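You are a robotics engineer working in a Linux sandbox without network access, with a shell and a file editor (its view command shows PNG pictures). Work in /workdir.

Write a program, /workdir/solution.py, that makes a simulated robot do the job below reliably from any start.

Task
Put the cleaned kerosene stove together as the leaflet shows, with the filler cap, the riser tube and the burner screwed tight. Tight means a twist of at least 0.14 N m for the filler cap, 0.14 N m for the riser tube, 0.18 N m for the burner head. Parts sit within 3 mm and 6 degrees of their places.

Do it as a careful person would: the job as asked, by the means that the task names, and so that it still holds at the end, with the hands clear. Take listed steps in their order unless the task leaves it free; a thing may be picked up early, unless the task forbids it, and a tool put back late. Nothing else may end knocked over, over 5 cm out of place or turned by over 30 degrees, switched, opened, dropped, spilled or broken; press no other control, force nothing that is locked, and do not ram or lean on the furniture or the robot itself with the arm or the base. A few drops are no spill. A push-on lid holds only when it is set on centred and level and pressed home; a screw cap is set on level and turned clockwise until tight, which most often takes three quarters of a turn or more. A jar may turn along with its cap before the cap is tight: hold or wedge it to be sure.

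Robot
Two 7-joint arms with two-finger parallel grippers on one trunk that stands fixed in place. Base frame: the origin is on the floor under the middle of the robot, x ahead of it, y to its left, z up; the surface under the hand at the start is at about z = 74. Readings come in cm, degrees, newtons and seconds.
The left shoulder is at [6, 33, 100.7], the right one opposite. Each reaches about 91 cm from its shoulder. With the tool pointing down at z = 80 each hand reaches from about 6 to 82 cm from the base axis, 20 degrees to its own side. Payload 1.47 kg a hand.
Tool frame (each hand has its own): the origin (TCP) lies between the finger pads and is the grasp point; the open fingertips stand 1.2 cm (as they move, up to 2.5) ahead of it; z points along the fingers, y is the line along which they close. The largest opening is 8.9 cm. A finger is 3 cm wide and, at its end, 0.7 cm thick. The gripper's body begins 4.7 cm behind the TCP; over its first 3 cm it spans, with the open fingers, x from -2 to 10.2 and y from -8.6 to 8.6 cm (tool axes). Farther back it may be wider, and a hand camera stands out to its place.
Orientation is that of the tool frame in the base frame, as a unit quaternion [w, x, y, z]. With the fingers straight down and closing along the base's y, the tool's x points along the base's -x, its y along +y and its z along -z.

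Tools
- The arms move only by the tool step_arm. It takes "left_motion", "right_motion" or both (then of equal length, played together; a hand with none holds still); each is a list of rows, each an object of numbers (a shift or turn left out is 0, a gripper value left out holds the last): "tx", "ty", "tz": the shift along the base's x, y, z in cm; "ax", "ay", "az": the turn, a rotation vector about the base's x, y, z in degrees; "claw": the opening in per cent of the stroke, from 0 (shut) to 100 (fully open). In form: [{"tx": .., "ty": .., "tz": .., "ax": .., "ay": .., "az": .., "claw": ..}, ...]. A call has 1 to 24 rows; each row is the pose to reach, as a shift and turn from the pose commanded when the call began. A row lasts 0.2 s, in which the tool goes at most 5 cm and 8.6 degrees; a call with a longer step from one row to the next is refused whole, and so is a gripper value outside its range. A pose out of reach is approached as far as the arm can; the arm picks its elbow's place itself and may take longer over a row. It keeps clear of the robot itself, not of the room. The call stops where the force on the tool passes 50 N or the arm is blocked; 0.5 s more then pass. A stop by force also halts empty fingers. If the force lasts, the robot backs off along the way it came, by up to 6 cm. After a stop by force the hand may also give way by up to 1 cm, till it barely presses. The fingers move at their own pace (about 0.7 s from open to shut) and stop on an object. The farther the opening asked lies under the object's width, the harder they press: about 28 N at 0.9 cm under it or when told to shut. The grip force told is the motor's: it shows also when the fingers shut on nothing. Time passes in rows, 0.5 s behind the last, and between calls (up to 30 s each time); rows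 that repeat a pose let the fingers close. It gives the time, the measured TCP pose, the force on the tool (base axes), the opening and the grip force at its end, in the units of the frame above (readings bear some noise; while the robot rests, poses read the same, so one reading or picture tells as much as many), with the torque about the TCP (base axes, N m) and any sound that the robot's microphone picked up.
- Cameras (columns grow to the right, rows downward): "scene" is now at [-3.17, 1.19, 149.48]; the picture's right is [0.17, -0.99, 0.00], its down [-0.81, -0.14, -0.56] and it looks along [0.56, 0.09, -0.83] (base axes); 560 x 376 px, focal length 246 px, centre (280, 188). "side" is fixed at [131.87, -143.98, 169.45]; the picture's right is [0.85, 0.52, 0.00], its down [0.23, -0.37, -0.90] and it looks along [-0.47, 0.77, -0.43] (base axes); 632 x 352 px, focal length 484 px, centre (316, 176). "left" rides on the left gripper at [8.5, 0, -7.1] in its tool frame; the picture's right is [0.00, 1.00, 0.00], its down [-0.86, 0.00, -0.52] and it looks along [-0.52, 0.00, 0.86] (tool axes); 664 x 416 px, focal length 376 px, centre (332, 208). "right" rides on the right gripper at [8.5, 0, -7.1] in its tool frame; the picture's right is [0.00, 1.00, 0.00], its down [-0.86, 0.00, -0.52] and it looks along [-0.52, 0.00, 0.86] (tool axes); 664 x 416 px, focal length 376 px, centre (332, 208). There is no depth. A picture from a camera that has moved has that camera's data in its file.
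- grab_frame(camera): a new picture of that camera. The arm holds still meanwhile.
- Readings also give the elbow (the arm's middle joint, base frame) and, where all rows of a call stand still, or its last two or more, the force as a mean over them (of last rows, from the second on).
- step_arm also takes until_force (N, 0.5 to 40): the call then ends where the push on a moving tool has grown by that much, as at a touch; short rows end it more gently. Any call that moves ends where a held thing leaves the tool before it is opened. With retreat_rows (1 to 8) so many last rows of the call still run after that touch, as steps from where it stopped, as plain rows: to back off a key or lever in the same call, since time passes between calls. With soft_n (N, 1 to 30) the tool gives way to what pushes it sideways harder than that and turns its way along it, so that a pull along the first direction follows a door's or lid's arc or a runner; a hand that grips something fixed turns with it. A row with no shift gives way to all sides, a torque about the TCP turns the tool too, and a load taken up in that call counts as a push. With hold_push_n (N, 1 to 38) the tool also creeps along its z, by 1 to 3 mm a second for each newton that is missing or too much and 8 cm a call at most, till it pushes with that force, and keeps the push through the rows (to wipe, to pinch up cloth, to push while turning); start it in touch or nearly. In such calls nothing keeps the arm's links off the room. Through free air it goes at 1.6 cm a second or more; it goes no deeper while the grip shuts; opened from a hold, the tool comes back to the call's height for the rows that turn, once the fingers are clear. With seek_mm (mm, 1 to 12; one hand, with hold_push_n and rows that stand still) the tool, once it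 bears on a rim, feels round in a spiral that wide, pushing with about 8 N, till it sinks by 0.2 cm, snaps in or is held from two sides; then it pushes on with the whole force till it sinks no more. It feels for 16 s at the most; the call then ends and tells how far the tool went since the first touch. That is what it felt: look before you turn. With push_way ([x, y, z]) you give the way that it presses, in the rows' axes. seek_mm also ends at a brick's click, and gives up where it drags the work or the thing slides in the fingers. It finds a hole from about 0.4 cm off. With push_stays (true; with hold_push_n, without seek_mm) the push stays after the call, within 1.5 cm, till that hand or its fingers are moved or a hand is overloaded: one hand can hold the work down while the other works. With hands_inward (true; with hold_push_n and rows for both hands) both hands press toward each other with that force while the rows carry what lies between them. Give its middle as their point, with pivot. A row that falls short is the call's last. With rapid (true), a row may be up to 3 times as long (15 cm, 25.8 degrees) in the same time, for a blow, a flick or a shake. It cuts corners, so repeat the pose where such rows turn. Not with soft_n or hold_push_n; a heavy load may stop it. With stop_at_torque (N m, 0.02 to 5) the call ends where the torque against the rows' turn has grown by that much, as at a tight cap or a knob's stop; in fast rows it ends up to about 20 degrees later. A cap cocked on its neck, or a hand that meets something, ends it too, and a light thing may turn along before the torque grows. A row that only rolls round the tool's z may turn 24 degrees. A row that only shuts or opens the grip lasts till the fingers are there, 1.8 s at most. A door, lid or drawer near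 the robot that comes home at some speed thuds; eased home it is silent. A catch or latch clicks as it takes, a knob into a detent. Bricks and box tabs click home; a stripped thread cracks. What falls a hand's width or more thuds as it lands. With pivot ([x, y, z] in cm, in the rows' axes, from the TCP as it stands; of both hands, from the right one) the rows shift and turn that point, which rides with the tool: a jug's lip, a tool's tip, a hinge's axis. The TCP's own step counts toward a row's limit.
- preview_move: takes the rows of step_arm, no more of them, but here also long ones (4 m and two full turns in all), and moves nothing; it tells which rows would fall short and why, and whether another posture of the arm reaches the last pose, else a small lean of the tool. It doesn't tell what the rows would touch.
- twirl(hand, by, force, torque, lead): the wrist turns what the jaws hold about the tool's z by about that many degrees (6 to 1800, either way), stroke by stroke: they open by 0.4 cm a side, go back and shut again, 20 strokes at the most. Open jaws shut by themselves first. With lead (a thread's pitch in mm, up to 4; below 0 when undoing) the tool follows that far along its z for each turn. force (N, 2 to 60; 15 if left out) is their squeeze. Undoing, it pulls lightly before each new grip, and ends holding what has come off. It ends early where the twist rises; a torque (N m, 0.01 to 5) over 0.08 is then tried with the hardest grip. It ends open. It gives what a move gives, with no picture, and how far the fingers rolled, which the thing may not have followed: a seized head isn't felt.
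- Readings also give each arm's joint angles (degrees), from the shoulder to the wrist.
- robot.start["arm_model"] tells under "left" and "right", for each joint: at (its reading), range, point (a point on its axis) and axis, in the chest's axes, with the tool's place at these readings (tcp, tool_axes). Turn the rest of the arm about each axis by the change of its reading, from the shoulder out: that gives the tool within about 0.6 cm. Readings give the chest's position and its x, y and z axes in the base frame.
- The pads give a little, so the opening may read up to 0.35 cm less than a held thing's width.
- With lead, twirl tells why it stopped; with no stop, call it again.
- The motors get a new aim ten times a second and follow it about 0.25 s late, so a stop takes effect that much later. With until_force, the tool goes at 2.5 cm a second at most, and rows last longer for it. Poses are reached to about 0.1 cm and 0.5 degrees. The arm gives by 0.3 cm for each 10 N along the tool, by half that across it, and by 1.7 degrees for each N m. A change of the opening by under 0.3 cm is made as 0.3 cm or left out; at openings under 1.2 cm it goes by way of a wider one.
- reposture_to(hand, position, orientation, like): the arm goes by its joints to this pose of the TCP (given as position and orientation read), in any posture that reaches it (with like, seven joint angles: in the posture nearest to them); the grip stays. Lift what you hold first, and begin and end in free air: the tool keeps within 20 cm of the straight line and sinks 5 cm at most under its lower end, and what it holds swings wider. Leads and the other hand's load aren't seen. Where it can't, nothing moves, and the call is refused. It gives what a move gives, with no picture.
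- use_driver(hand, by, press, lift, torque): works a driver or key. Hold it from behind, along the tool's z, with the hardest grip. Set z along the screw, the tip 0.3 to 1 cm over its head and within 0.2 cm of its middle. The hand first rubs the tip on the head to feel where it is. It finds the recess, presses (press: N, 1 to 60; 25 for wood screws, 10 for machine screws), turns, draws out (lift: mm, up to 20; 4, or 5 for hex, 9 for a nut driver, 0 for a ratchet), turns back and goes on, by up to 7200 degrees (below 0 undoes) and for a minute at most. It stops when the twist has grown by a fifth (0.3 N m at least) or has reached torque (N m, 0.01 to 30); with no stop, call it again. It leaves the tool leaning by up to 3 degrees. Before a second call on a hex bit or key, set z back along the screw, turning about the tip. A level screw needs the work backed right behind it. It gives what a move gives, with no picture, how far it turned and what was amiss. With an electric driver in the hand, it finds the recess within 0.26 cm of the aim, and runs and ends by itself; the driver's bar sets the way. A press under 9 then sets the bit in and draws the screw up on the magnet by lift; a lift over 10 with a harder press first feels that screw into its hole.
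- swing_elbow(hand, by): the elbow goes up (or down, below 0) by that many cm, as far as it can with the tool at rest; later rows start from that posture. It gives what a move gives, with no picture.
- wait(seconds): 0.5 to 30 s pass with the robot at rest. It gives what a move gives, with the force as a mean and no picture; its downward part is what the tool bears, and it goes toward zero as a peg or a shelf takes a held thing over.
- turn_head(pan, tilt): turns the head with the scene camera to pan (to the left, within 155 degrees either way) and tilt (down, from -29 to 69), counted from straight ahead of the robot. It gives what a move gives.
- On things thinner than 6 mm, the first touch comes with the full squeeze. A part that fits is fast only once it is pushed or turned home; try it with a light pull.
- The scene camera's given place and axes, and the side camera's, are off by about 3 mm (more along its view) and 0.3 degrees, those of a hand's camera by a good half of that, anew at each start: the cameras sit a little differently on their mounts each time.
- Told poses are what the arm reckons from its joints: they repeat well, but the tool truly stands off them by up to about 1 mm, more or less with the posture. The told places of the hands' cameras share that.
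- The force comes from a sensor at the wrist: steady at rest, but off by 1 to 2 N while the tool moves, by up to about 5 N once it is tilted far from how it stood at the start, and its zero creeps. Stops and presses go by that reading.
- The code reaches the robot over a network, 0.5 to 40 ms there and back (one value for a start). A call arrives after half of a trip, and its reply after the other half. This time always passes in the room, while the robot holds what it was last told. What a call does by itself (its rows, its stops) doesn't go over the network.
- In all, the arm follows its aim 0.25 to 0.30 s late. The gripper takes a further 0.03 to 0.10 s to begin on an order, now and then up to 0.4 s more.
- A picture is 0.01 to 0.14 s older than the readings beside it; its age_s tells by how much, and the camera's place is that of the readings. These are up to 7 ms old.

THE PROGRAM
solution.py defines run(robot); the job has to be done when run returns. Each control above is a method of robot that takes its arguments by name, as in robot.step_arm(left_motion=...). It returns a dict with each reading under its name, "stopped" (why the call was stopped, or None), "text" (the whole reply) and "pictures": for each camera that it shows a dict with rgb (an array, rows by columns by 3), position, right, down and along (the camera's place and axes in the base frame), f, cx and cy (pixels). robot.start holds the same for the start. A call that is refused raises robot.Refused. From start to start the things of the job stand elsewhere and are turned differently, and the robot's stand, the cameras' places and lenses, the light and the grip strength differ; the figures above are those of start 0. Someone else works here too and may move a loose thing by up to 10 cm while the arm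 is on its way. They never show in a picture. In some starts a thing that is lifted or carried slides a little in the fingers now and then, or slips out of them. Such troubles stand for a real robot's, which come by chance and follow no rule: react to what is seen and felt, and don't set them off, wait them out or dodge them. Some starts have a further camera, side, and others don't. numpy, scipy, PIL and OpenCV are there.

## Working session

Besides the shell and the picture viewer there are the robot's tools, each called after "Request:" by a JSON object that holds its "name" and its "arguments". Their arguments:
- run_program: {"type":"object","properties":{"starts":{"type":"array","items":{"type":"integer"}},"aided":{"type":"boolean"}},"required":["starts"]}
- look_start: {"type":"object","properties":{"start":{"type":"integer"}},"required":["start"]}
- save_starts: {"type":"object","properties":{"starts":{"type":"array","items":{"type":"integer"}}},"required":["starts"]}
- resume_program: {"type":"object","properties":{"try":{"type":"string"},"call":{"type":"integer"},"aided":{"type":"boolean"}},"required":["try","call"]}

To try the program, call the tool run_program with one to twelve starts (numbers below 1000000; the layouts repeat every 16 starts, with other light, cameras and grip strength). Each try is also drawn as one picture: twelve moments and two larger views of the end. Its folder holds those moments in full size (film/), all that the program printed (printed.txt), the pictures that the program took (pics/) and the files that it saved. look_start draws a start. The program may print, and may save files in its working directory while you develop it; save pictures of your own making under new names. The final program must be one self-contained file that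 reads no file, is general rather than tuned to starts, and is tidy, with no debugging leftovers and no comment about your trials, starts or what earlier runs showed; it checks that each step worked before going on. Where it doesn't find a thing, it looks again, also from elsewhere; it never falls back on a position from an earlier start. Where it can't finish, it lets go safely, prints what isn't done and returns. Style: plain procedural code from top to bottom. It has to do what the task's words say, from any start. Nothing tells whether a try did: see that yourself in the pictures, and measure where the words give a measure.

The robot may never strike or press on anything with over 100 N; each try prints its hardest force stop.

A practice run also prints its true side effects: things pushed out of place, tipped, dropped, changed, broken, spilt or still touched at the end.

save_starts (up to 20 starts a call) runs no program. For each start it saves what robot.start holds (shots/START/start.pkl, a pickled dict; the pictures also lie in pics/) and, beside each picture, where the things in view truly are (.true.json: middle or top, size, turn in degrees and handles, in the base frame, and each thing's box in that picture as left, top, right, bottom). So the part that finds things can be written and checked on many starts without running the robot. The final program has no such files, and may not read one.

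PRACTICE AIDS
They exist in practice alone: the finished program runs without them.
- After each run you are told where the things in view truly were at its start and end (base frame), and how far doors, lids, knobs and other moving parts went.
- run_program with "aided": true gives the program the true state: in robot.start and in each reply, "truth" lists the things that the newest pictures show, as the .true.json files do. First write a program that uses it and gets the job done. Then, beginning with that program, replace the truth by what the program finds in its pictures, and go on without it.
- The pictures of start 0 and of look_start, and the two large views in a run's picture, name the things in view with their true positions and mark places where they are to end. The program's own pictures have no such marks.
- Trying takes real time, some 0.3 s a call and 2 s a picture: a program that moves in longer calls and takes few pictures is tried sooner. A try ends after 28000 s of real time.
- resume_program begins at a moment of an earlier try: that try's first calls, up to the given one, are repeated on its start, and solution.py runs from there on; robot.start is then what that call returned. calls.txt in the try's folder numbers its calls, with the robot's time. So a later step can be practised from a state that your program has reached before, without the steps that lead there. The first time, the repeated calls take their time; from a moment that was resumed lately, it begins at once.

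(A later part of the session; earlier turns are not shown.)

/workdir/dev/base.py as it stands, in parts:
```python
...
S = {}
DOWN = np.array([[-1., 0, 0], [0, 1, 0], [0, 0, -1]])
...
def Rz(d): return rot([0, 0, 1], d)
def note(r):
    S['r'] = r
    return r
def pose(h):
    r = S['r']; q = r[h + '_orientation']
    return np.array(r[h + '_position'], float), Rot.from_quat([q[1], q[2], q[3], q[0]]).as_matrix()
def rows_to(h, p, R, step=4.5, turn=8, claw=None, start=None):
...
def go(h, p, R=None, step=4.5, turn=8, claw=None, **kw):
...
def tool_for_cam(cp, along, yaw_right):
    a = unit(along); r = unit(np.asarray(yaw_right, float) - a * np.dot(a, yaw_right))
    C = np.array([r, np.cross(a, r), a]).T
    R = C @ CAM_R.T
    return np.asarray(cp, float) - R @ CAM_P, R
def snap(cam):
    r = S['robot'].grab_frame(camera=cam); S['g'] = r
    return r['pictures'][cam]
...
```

View /workdir/tmp/a.png

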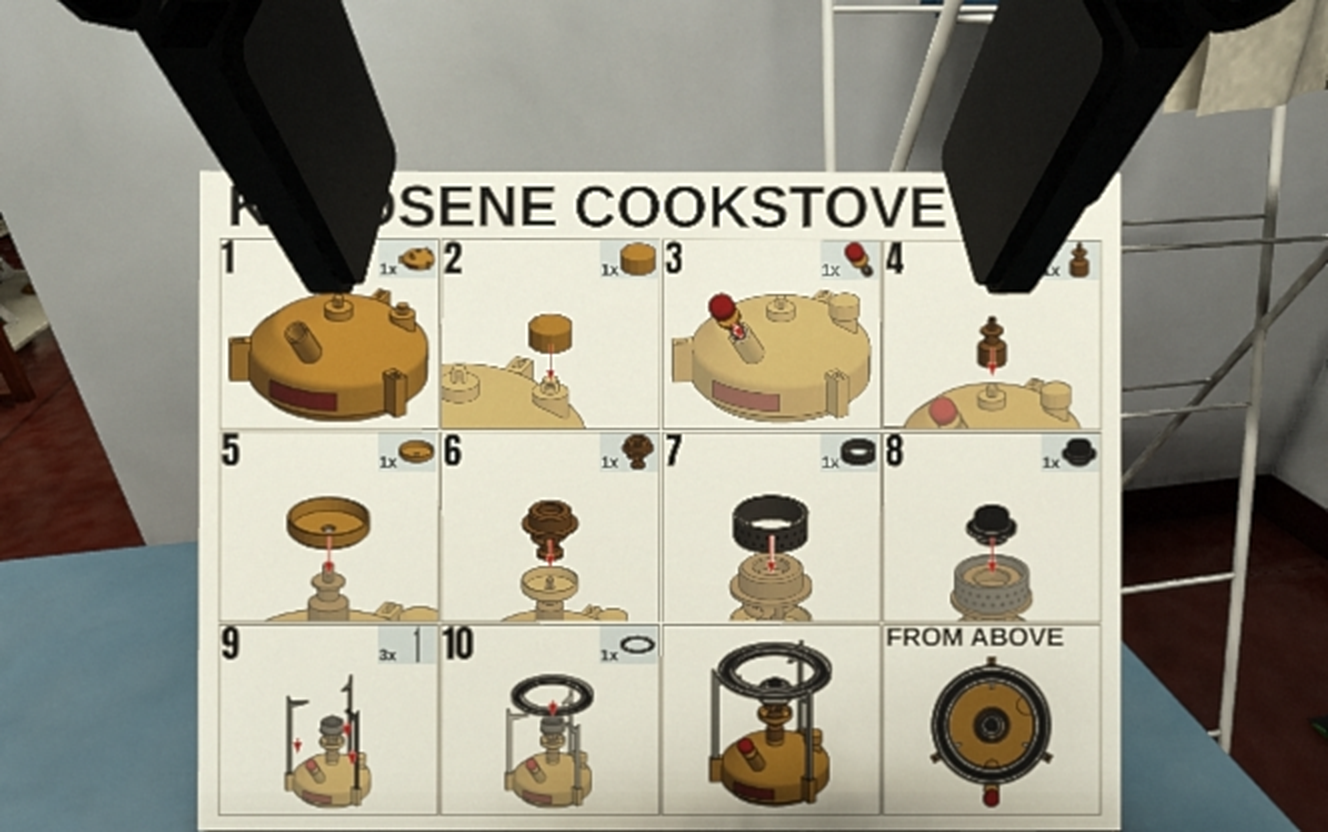

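View /workdir/tmp/b.png

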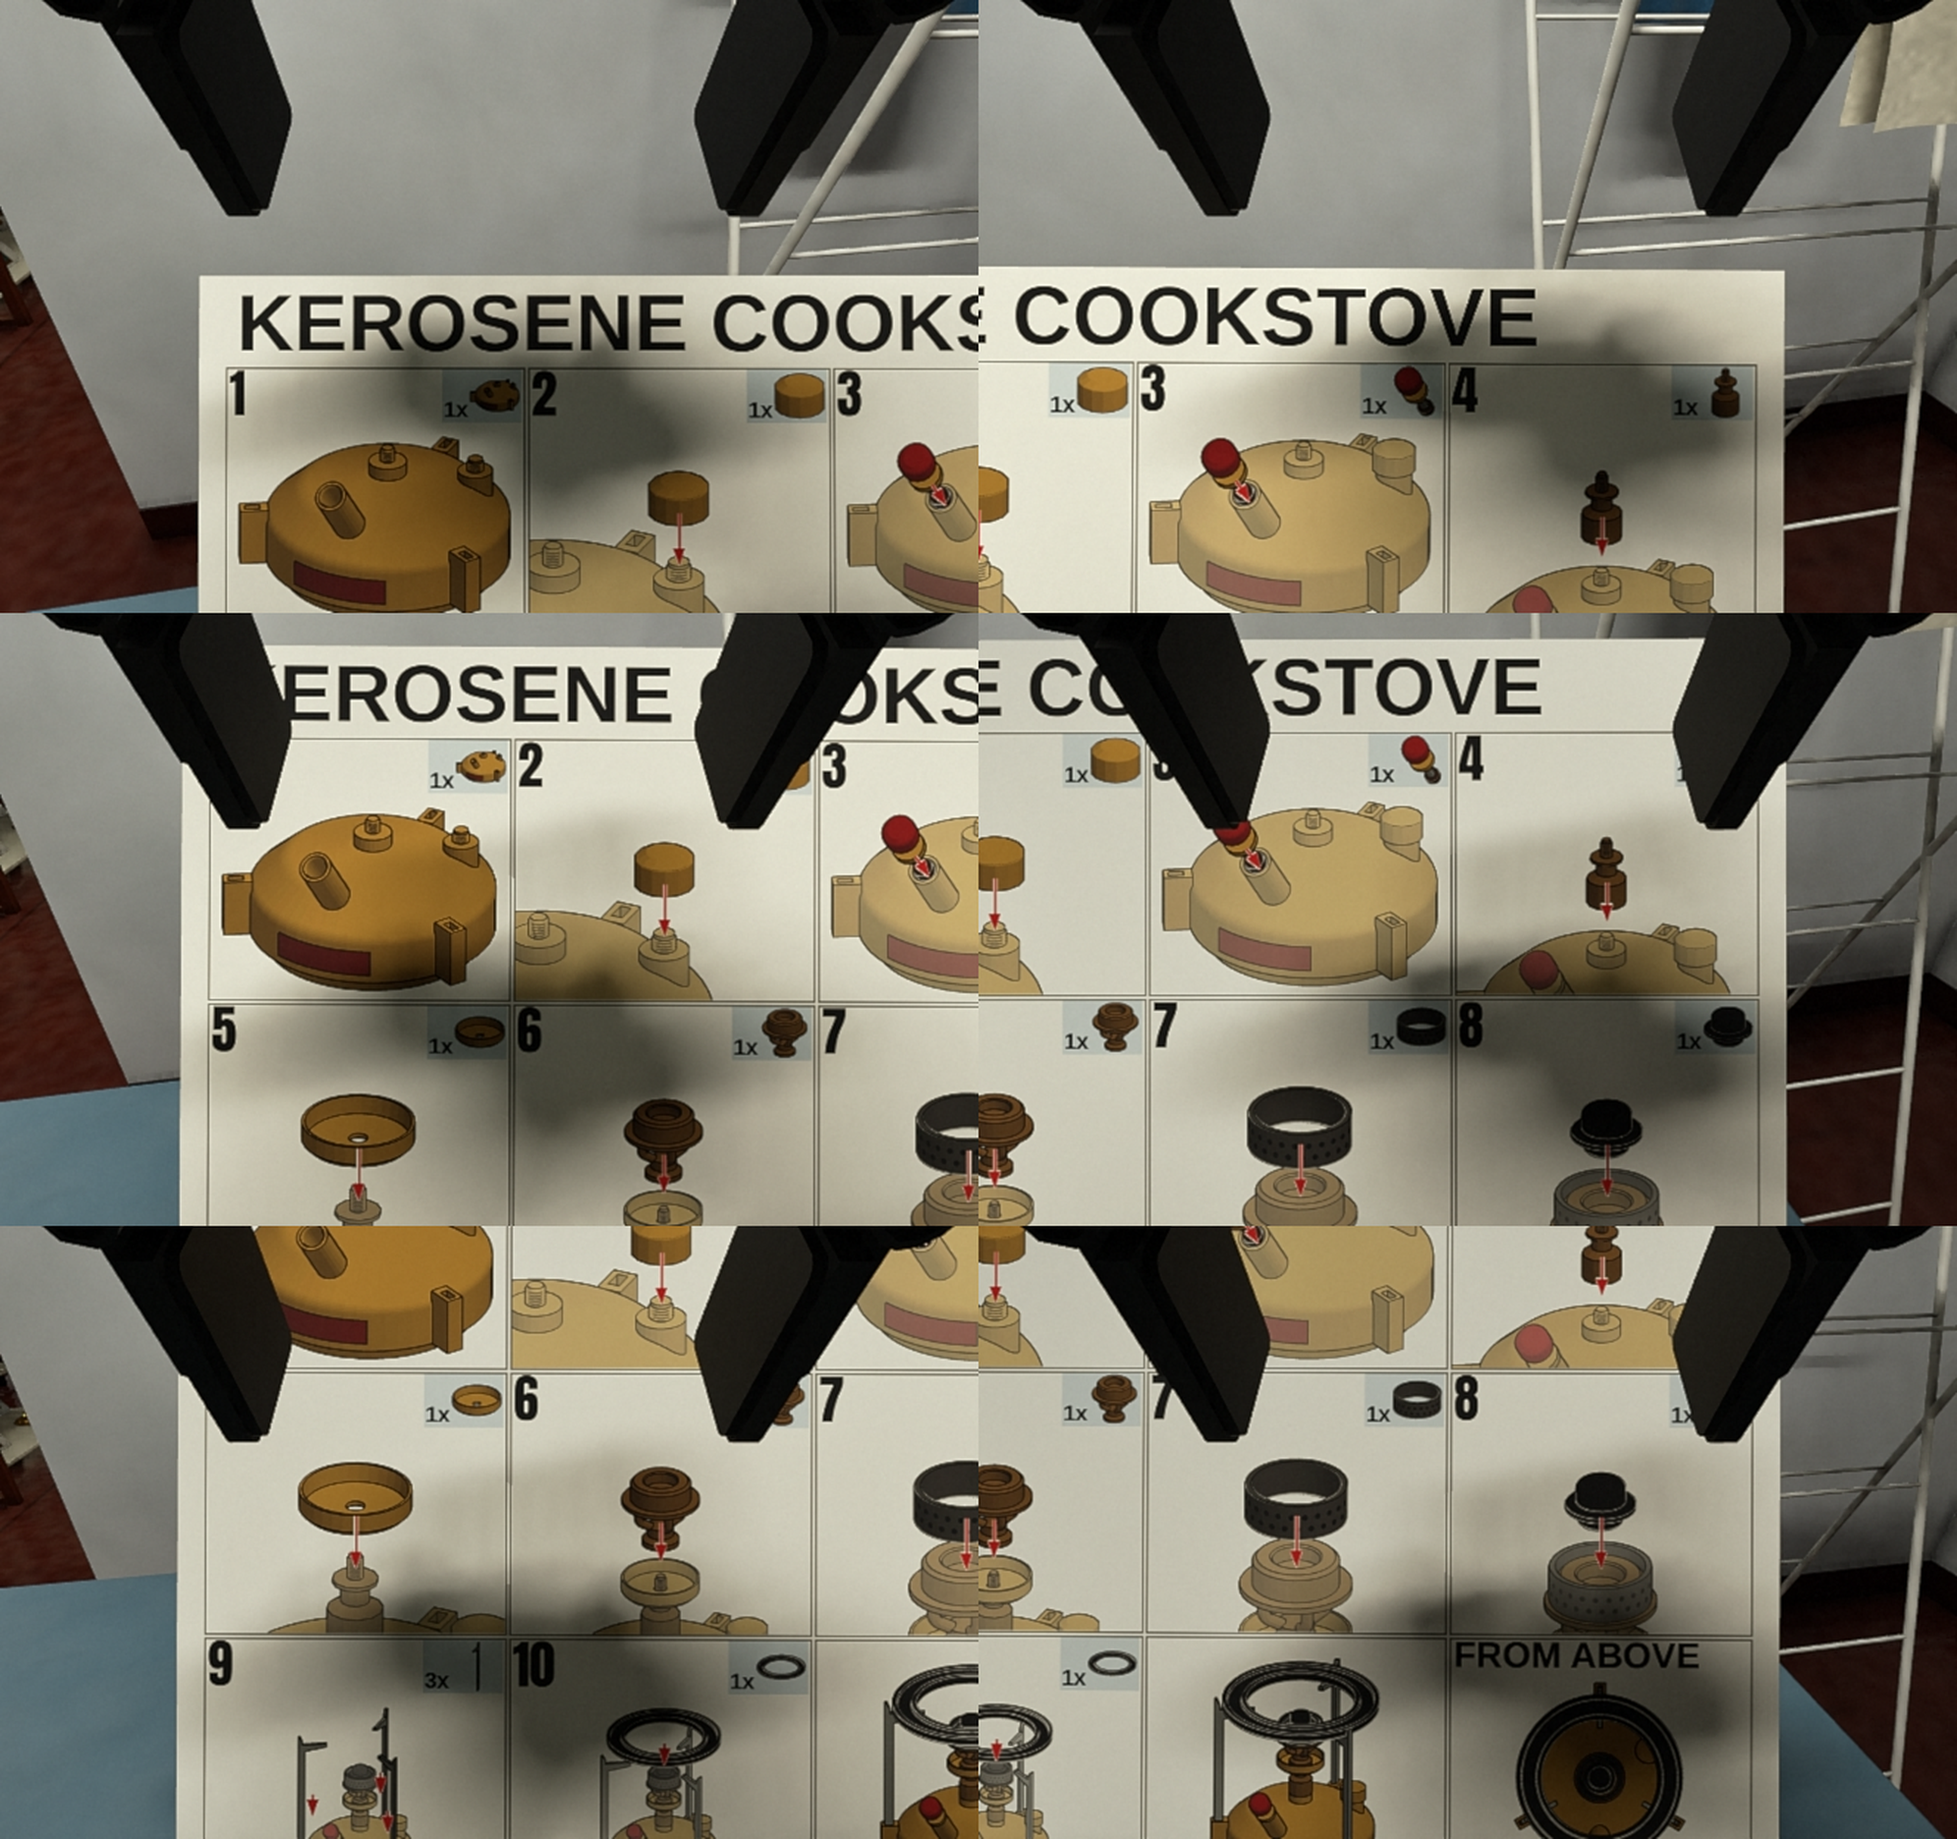

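```bash
cd /workdir; cat >> dev/base.py <<'E'
SHOTS = []
def keep(h, tag):
    pic = snap(h); pic = dict(pic); pic['tag'] = tag; pic['hand'] = h; pic['tool'] = pose(h); pic['gap'] = S['r'][h + '_finger_gap']; pic['joints'] = S['r'][h + '_joint angles']
    SHOTS.append(pic); return pic
def dump():
    pickle.dump(dict(shots=SHOTS, truth=S['robot'].start.get('truth')), open('shots.pkl', 'wb'))
def view(h, c, az, el, d, tag, safe=100):
    """camera looks along azimuth az, el degrees down, from d away"""
    a = Rz(az) @ np.array([np.cos(np.radians(el)), 0, -np.sin(np.radians(el))])
    p, R = tool_for_cam(np.asarray(c) - a * d, a, Rz(az) @ np.array([0, 1., 0]))
    p0, R0 = pose(h)
    if safe:
        if p0[2] < safe: go(h, np.r_[p0[:2], safe], R0)
        go(h, np.r_[p[:2], max(safe, p[2])], R)
    go(h, p, R)
    note(S['robot'].wait(seconds=0.5))
    e = np.linalg.norm(pose(h)[0] - p)
    if e > 0.6: print(tag, 'short', e)
    return keep(h, tag)
E
cat > dev/e2.py <<'E'
def run(robot):
    S['robot'] = robot; note(robot.start)
    T = {t['name']: np.array(t['centre']) for t in robot.start['truth']}
    h = 'right'
    go('left', [35, 40, 112], DOWN)
    for n in ('riser tube', 'spirit cup', 'burner head', 'filler cap', 'flame cap', 'flame ring'):
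        view(h, T[n], 0, 25, 16, n, 90)
        view(h, T[n], 0, 60, 18, n, 0)
    view(h, T['pan ring'], 0, 30, 22, 'pan', 90)
    view(h, T['pan ring'], 0, 75, 26, 'pan', 90)
    c = T['stove tank'] + [0, 0, 1]
    for az, el, d in ((0, 85, 28), (0, 55, 24), (-30, 25, 24), (-90, 55, 24), (-90, 80, 24), (-150, 60, 24)):
        if az == -90 and el == 55: go(h, c + [0, 0, 25], Rz(-70) @ DOWN)
        view(h, c, az, el, d, 'tank', 102)
    go(h, c + [0, 0, 25], Rz(-70) @ DOWN)
    go(h, [35, -35, 105], DOWN)
    h = 'left'
    legs = sorted([np.array(t['centre']) for t in robot.start['truth'] if t['name'] == 'stove leg'], key=lambda v: v[0])
    view(h, legs[0] + [0, 0, 7], 6, 30, 18, 'leg', 105)
    view(h, legs[0] + [0, 0, 0], 6, 30, 26, 'leg', 0)
    view(h, legs[1] + [0, 0, 9], 6, 85, 18, 'leg', 105)
    view(h, legs[1] + [0, 0, 8], 60, 50, 19, 'leg', 105)
    view(h, T['pump plunger'], -20, 30, 22, 'plunger', 105)
    view(h, c, -15, 25, 26, 'tank', 105)
    dump()
E
cat dev/base.py dev/e2.py > solution.py
```

```text
(no output)
```

Request:
{"name": "run_program", "arguments": {"starts": [2], "aided": true}}

```text
start 2: the program ran to its end; ended at 117 s after 117 calls; force stops 0; side effects: none; picture: runs/005_start2/film.png
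truly, at the start (base frame, cm): stove tank middle [47.4, 9.6, 79.4], turned -101.0 degrees; spirit cup middle [33.5, -20.0, 75.4], turned -90.0 degrees; flame ring middle [46.3, -6.6, 75.5], turned -74.0 degrees; flame cap middle [40.3, -22.9, 75.9], turned 136.0 degrees; pump plunger middle [42.2, 36.2, 78.4], turned 59.0 degrees; stove leg middle [37.5, 29.7, 84.3], turned -84.0 degrees; stove leg middle [43.0, 30.3, 84.3], turned -84.0 degrees; stove leg middle [48.4, 30.8, 84.3], turned -84.0 degrees; pan ring middle [54.0, -20.0, 76.1], turned -90.0 degrees; filler cap middle [41.0, -29.0, 75.6], turned -90.0 degrees; riser tube middle [33.5, -28.5, 77.1], turned -90.0 degrees; burner head middle [37.7, -11.4, 77.2], turned 28.0 degrees; burner parts board middle [46.5, -20.0, 74.8], turned -90.0 degrees; leg rack middle [45.7, 32.6, 75.9], turned -84.0 degrees
truly, at the end (base frame, cm): stove tank middle [47.4, 9.6, 79.4], turned -101.0 degrees; spirit cup middle [33.5, -20.0, 75.4], turned -90.0 degrees; flame ring middle [46.3, -6.6, 75.5], turned -74.0 degrees; flame cap middle [40.3, -22.9, 75.9], turned 136.0 degrees; pump plunger middle [42.2, 36.2, 78.4], turned 59.0 degrees; stove leg middle [37.5, 29.7, 84.3], turned -84.0 degrees; stove leg middle [43.0, 30.3, 84.3], turned -84.0 degrees; stove leg middle [48.4, 30.8, 84.3], turned -84.0 degrees; pan ring middle [54.0, -20.0, 76.1], turned -90.0 degrees; filler cap middle [41.0, -29.0, 75.6], turned -90.0 degrees; riser tube middle [33.5, -28.5, 77.1], turned -90.0 degrees; burner head middle [37.7, -11.4, 77.2], turned 28.0 degrees; leg rack middle [45.7, 32.6, 75.9], turned -84.0 degrees; burner parts board middle [46.5, -20.0, 74.8], turned -90.0 degrees
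riser tube short 8.676770774712526
spirit cup short 3.6425351414437617
tank short 11.487846040505024
tank short 13.560013901317221
tank short 10.736173911167006
tank short 7.894824310437844
```

```bash
cd /workdir; ls runs/005_start2; cat > dev/vz.py <<'E'
import pickle, numpy as np, cv2, sys
def load(run):
    import glob
    f=glob.glob(f'/workdir/runs/{int(run):03d}_*/**/shots.pkl',recursive=True)[0]
    return pickle.load(open(f,'rb'))
def proj(pic,P):
    d=np.asarray(P,float)-pic['position']; z=d@pic['along']
    return np.stack([pic['cx']+pic['f']*(d@pic['right'])/z,pic['cy']+pic['f']*(d@pic['down'])/z],-1)
def sheet(ims,cols,out,labels=None):
    h=max(i.shape[0] for i in ims); w=max(i.shape[1] for i in ims)
    W=np.zeros((h*((len(ims)+cols-1)//cols),w*cols,3),np.uint8)
    for k,im in enumerate(ims):
        im=np.ascontiguousarray(im).copy()
        if labels: cv2.putText(im,str(labels[k]),(3,14),0,0.5,(255,255,0),1)
        W[(k//cols)*h:(k//cols)*h+im.shape[0],(k%cols)*w:(k%cols)*w+im.shape[1]]=im
    cv2.imwrite(out,W[...,::-1])
def crop(pic,c,half,scale,gamma=1.0):
    u=proj(pic,c)
    M=np.array([[-scale,0,scale*(u[0]+half)],[0,-scale,scale*(u[1]+half)]])
    im=cv2.warpAffine(pic['rgb'],M,(int(2*half*scale),int(2*half*scale)),flags=cv2.INTER_CUBIC)
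    return (255*(im/255.)**gamma).astype(np.uint8),M
E
python3 - <<'E'
import sys; sys.path.insert(0,'dev')
from vz import *
D=load(5); T={t['name']:np.array(t['centre']) for t in D['truth']}
ims=[crop(p,T[p['tag']],80,3,0.7)[0] for p in D['shots'][:12]]
sheet(ims,4,'tmp/a.png')
sheet([p['rgb'][::-1,::-1] for p in D['shots'][12:]],3,'tmp/b.png',list(range(12,40)))
for i,p in enumerate(D['shots']): print(i,p['tag'],p['joints'])
E
```

```text
calls.txt
film
film.png
pics
printed.txt
shots.pkl
solution.py
0 riser tube [73.8, -115.3, -45.3, 181.2, -76.2, 103.3, -115.7]
1 riser tube [86.8, -90.0, -68.7, 156.3, -69.2, 98.9, -115.1]
2 spirit cup [79.9, -67.7, -53.1, 181.0, -90.2, 66.4, -84.4]
3 spirit cup [97.2, -60.4, -72.3, 155.1, -60.6, 70.8, -108.2]
4 burner head [109.2, -34.4, -66.6, 162.1, -93.5, 50.9, -63.2]
5 burner head [119.0, -45.5, -80.0, 140.4, -51.6, 63.1, -106.4]
6 filler cap [62.5, -68.7, -84.6, 175.3, -117.9, 55.2, -105.3]
7 filler cap [90.1, -63.0, -78.7, 145.3, -64.4, 74.9, -125.8]
8 flame cap [80.2, -58.5, -76.5, 172.6, -112.2, 55.7, -86.7]
9 flame cap [99.6, -57.2, -78.7, 144.7, -60.7, 70.6, -117.6]
10 flame ring [141.3, -30.5, -99.9, 143.4, -97.2, 46.8, -64.4]
11 flame ring [142.4, -48.2, -99.1, 120.4, -54.0, 64.4, -109.4]
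12 pan [97.5, -42.8, -79.6, 151.4, -91.9, 45.8, -94.3]
13 pan [136.0, -50.7, -98.8, 95.7, -39.7, 91.1, -136.0]
14 tank [175.4, -60.8, -93.2, 55.7, -43.4, 115.8, -119.6]
15 tank [170.9, -54.6, -92.8, 96.6, -58.8, 83.5, -94.7]
16 tank [175.6, -47.4, -89.9, 89.0, -57.7, 92.2, -88.9]
17 tank [175.5, -47.1, -90.2, 88.3, -57.2, 92.2, -86.6]
18 tank [154.1, -52.6, -94.8, 105.8, -47.4, 56.5, -19.0]
19 tank [175.2, -53.6, -93.7, 76.9, -54.6, 87.9, 26.7]
20 leg [37.6, -74.3, -18.2, 169.7, -38.1, 62.9, -133.8]
21 leg [41.1, -99.9, -6.6, 180.0, -27.7, 79.9, -132.9]
22 leg [113.9, -49.8, -82.4, 97.6, -31.7, 110.2, -136.1]
23 leg [76.0, -41.4, -47.8, 131.8, -38.6, 82.5, -76.9]
24 plunger [31.6, -100.0, -76.6, 172.7, -80.5, 72.9, -175.3]
25 tank [58.4, -36.2, -26.3, 167.2, -66.9, 26.8, -106.1]
```

View /workdir/tmp/a.png

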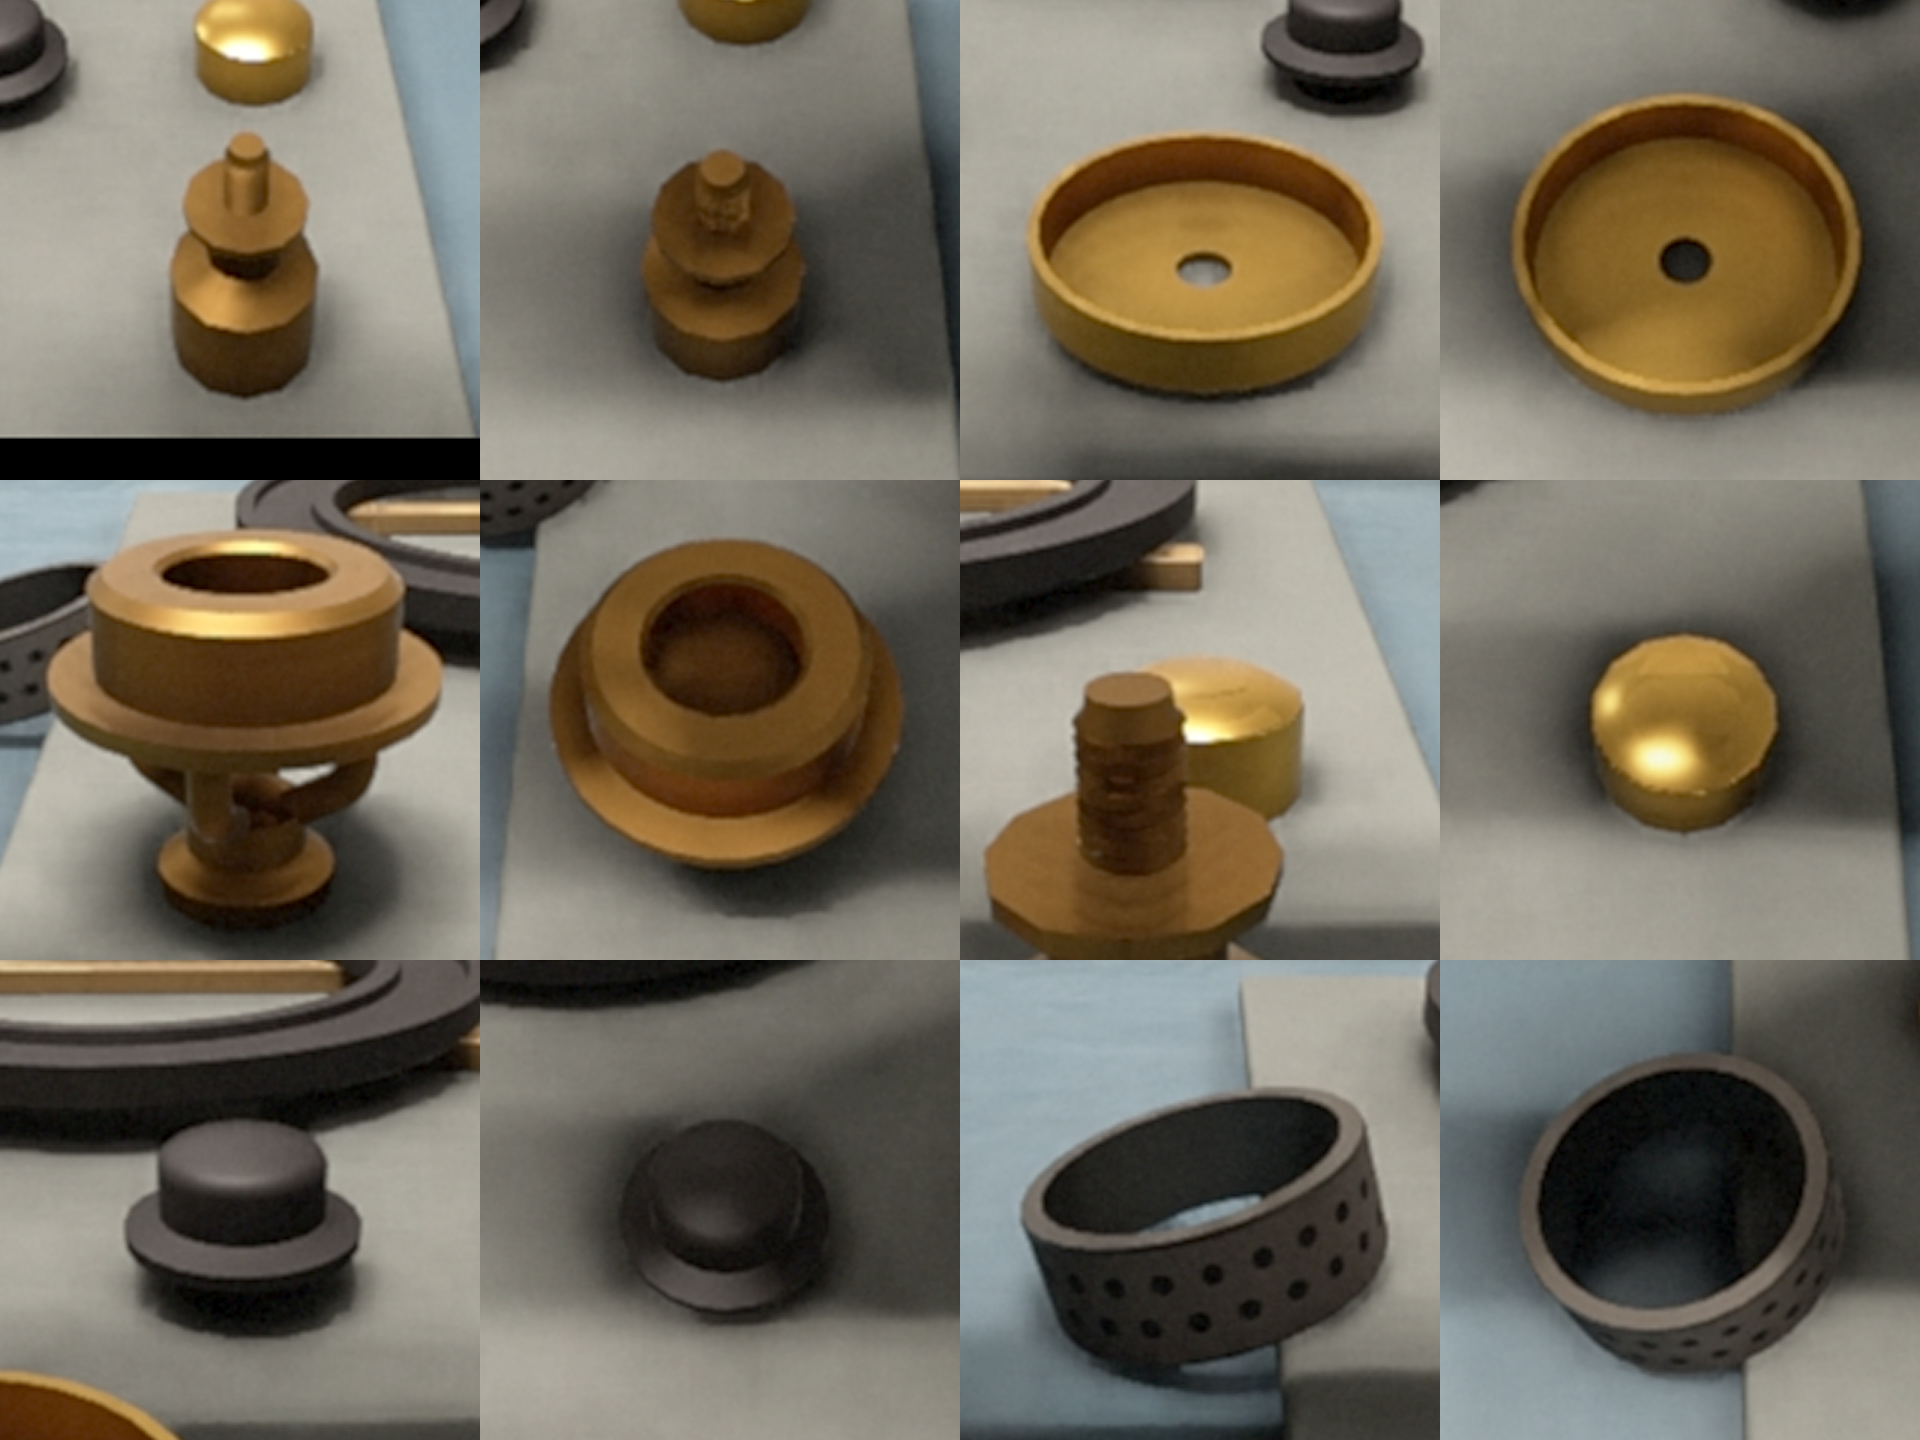

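View /workdir/tmp/b.png

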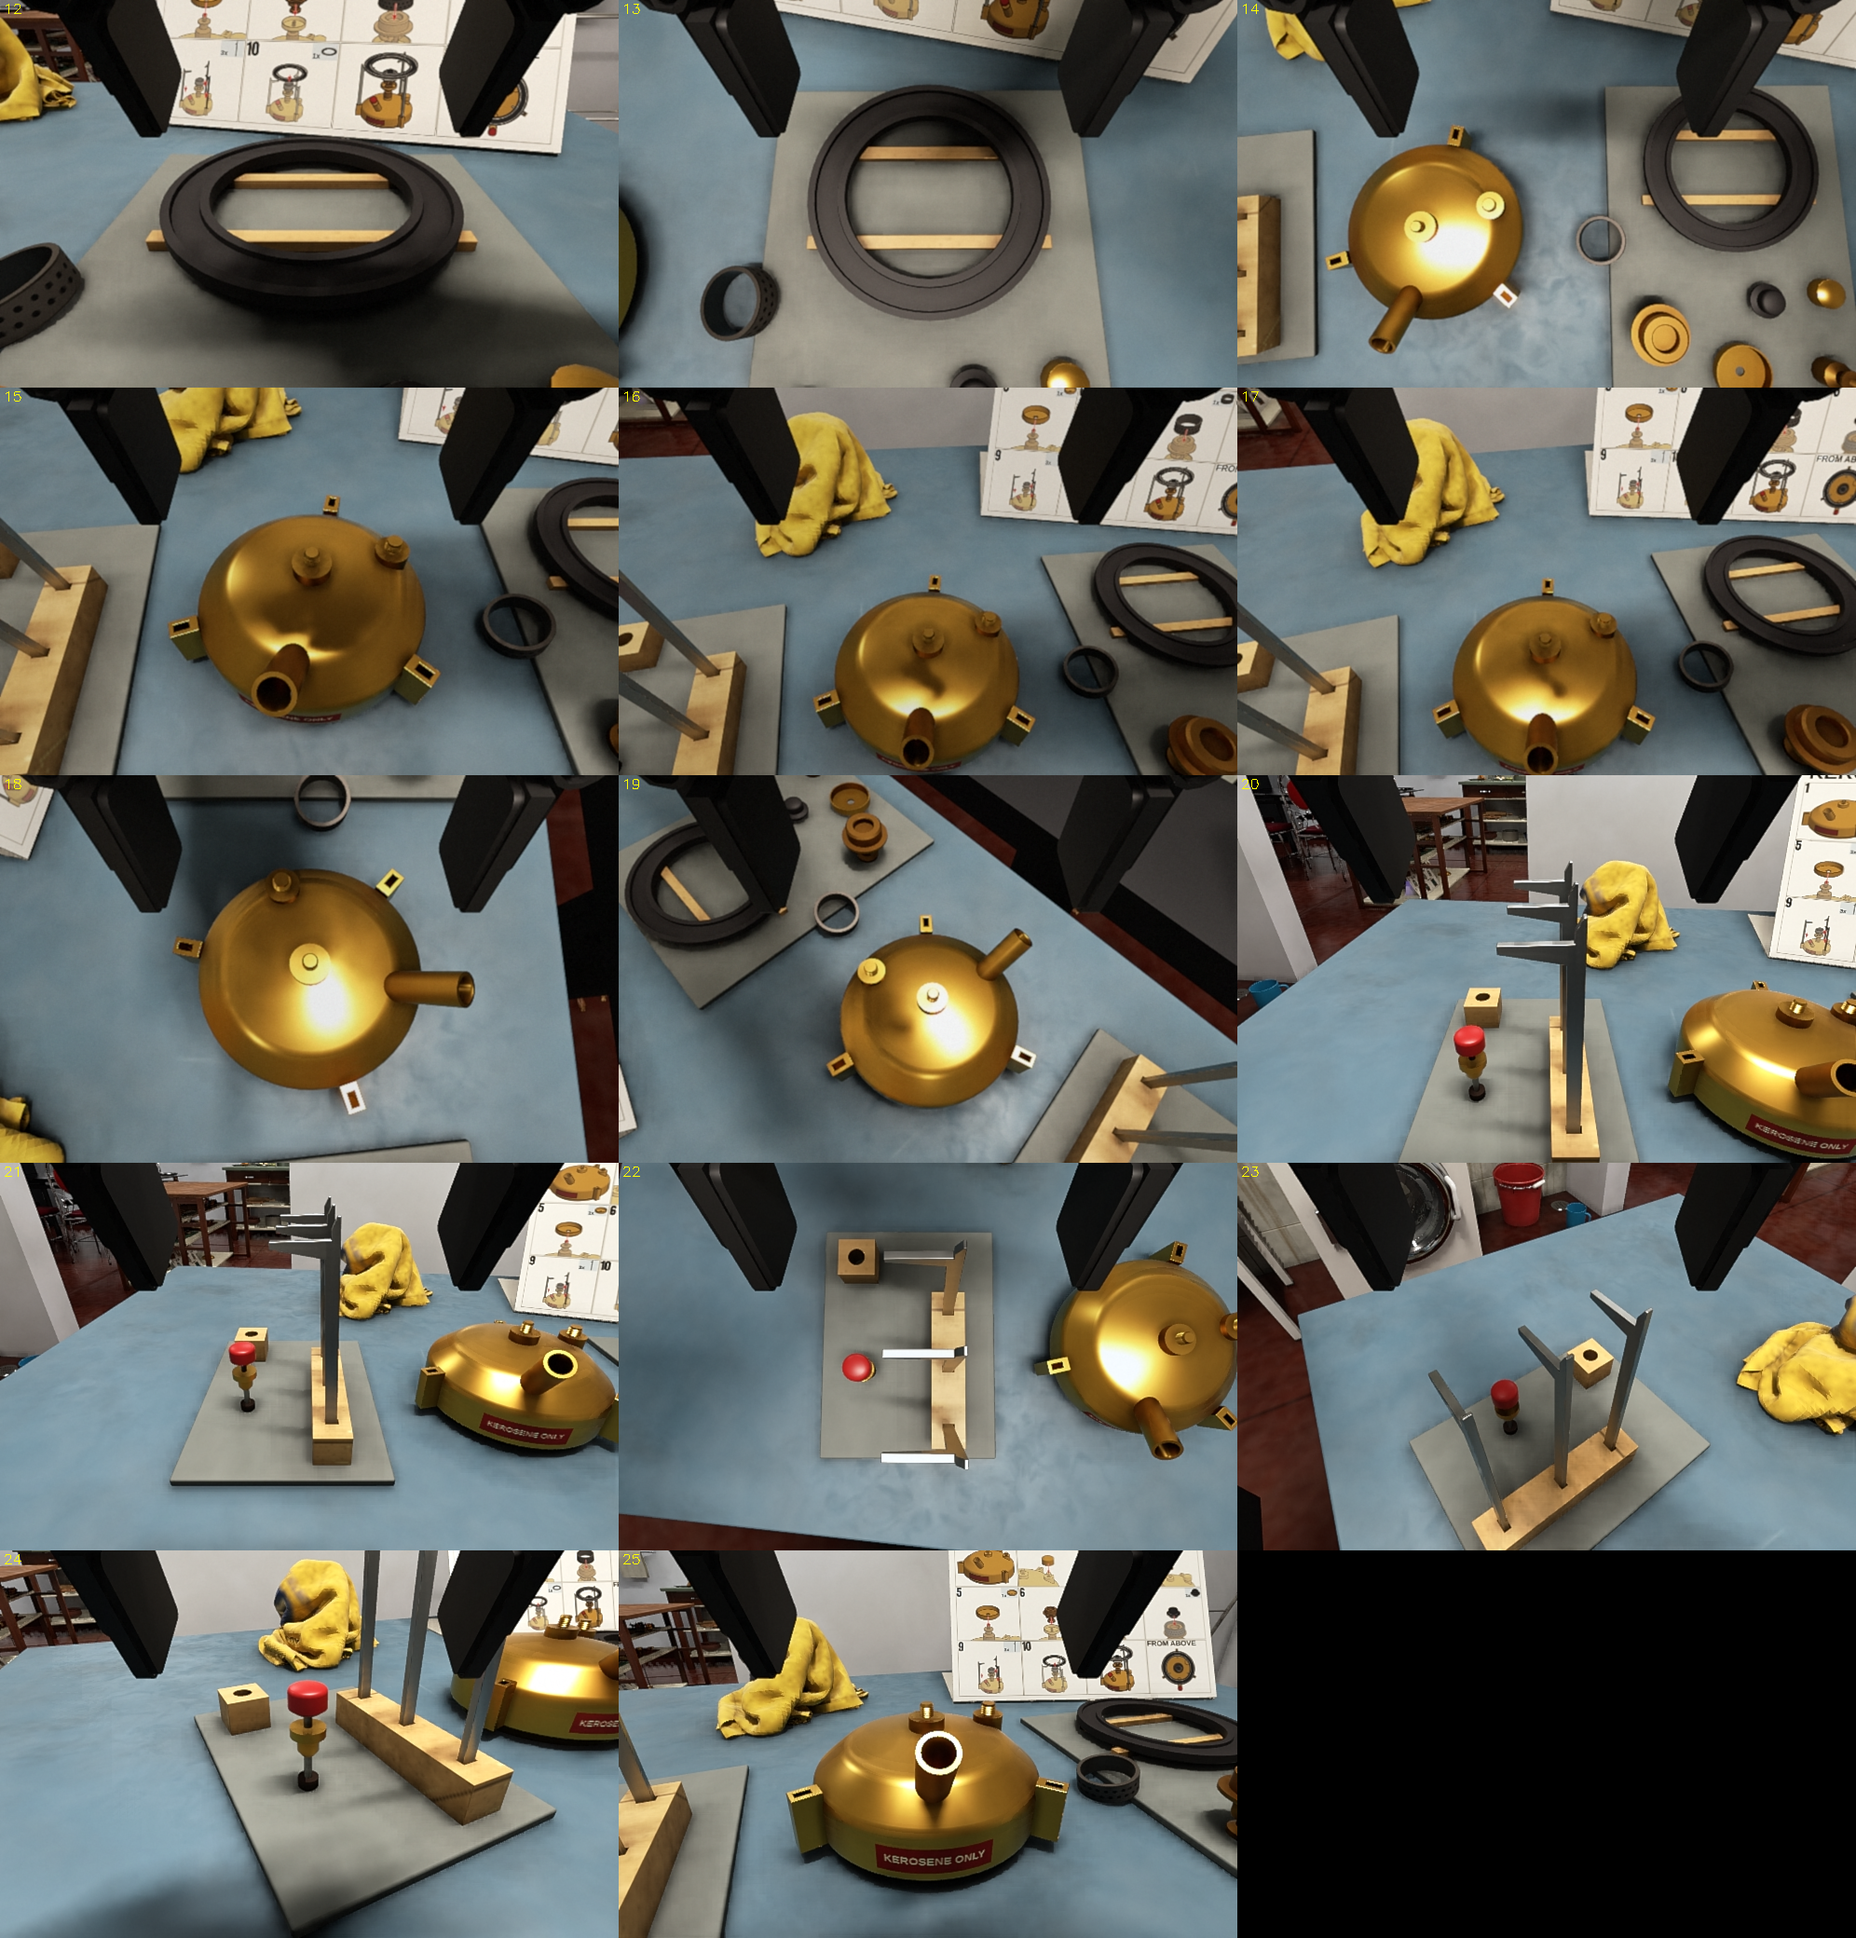

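Request:
{"name": "save_starts", "arguments": {"starts": [16,17,27,29,30,42,1011,50013]}}

```text
shots/16: start.pkl, pics/000_scene.true.json, pics/000_right.true.json, pics/000_left.true.json
shots/17: start.pkl, pics/000_scene.true.json, pics/000_right.true.json, pics/000_left.true.json, pics/000_side.true.json
shots/27: start.pkl, pics/000_scene.true.json, pics/000_right.true.json, pics/000_left.true.json, pics/000_side.true.json
shots/29: start.pkl, pics/000_scene.true.json, pics/000_right.true.json, pics/000_left.true.json, pics/000_side.true.json
shots/30: start.pkl, pics/000_scene.true.json, pics/000_right.true.json, pics/000_left.true.json, pics/000_side.true.json
shots/42: start.pkl, pics/000_scene.true.json, pics/000_right.true.json, pics/000_left.true.json, pics/000_side.true.json
shots/1011: start.pkl, pics/000_scene.true.json, pics/000_right.true.json, pics/000_left.true.json, pics/000_side.true.json
shots/50013: start.pkl, pics/000_scene.true.json, pics/000_right.true.json, pics/000_left.true.json
```

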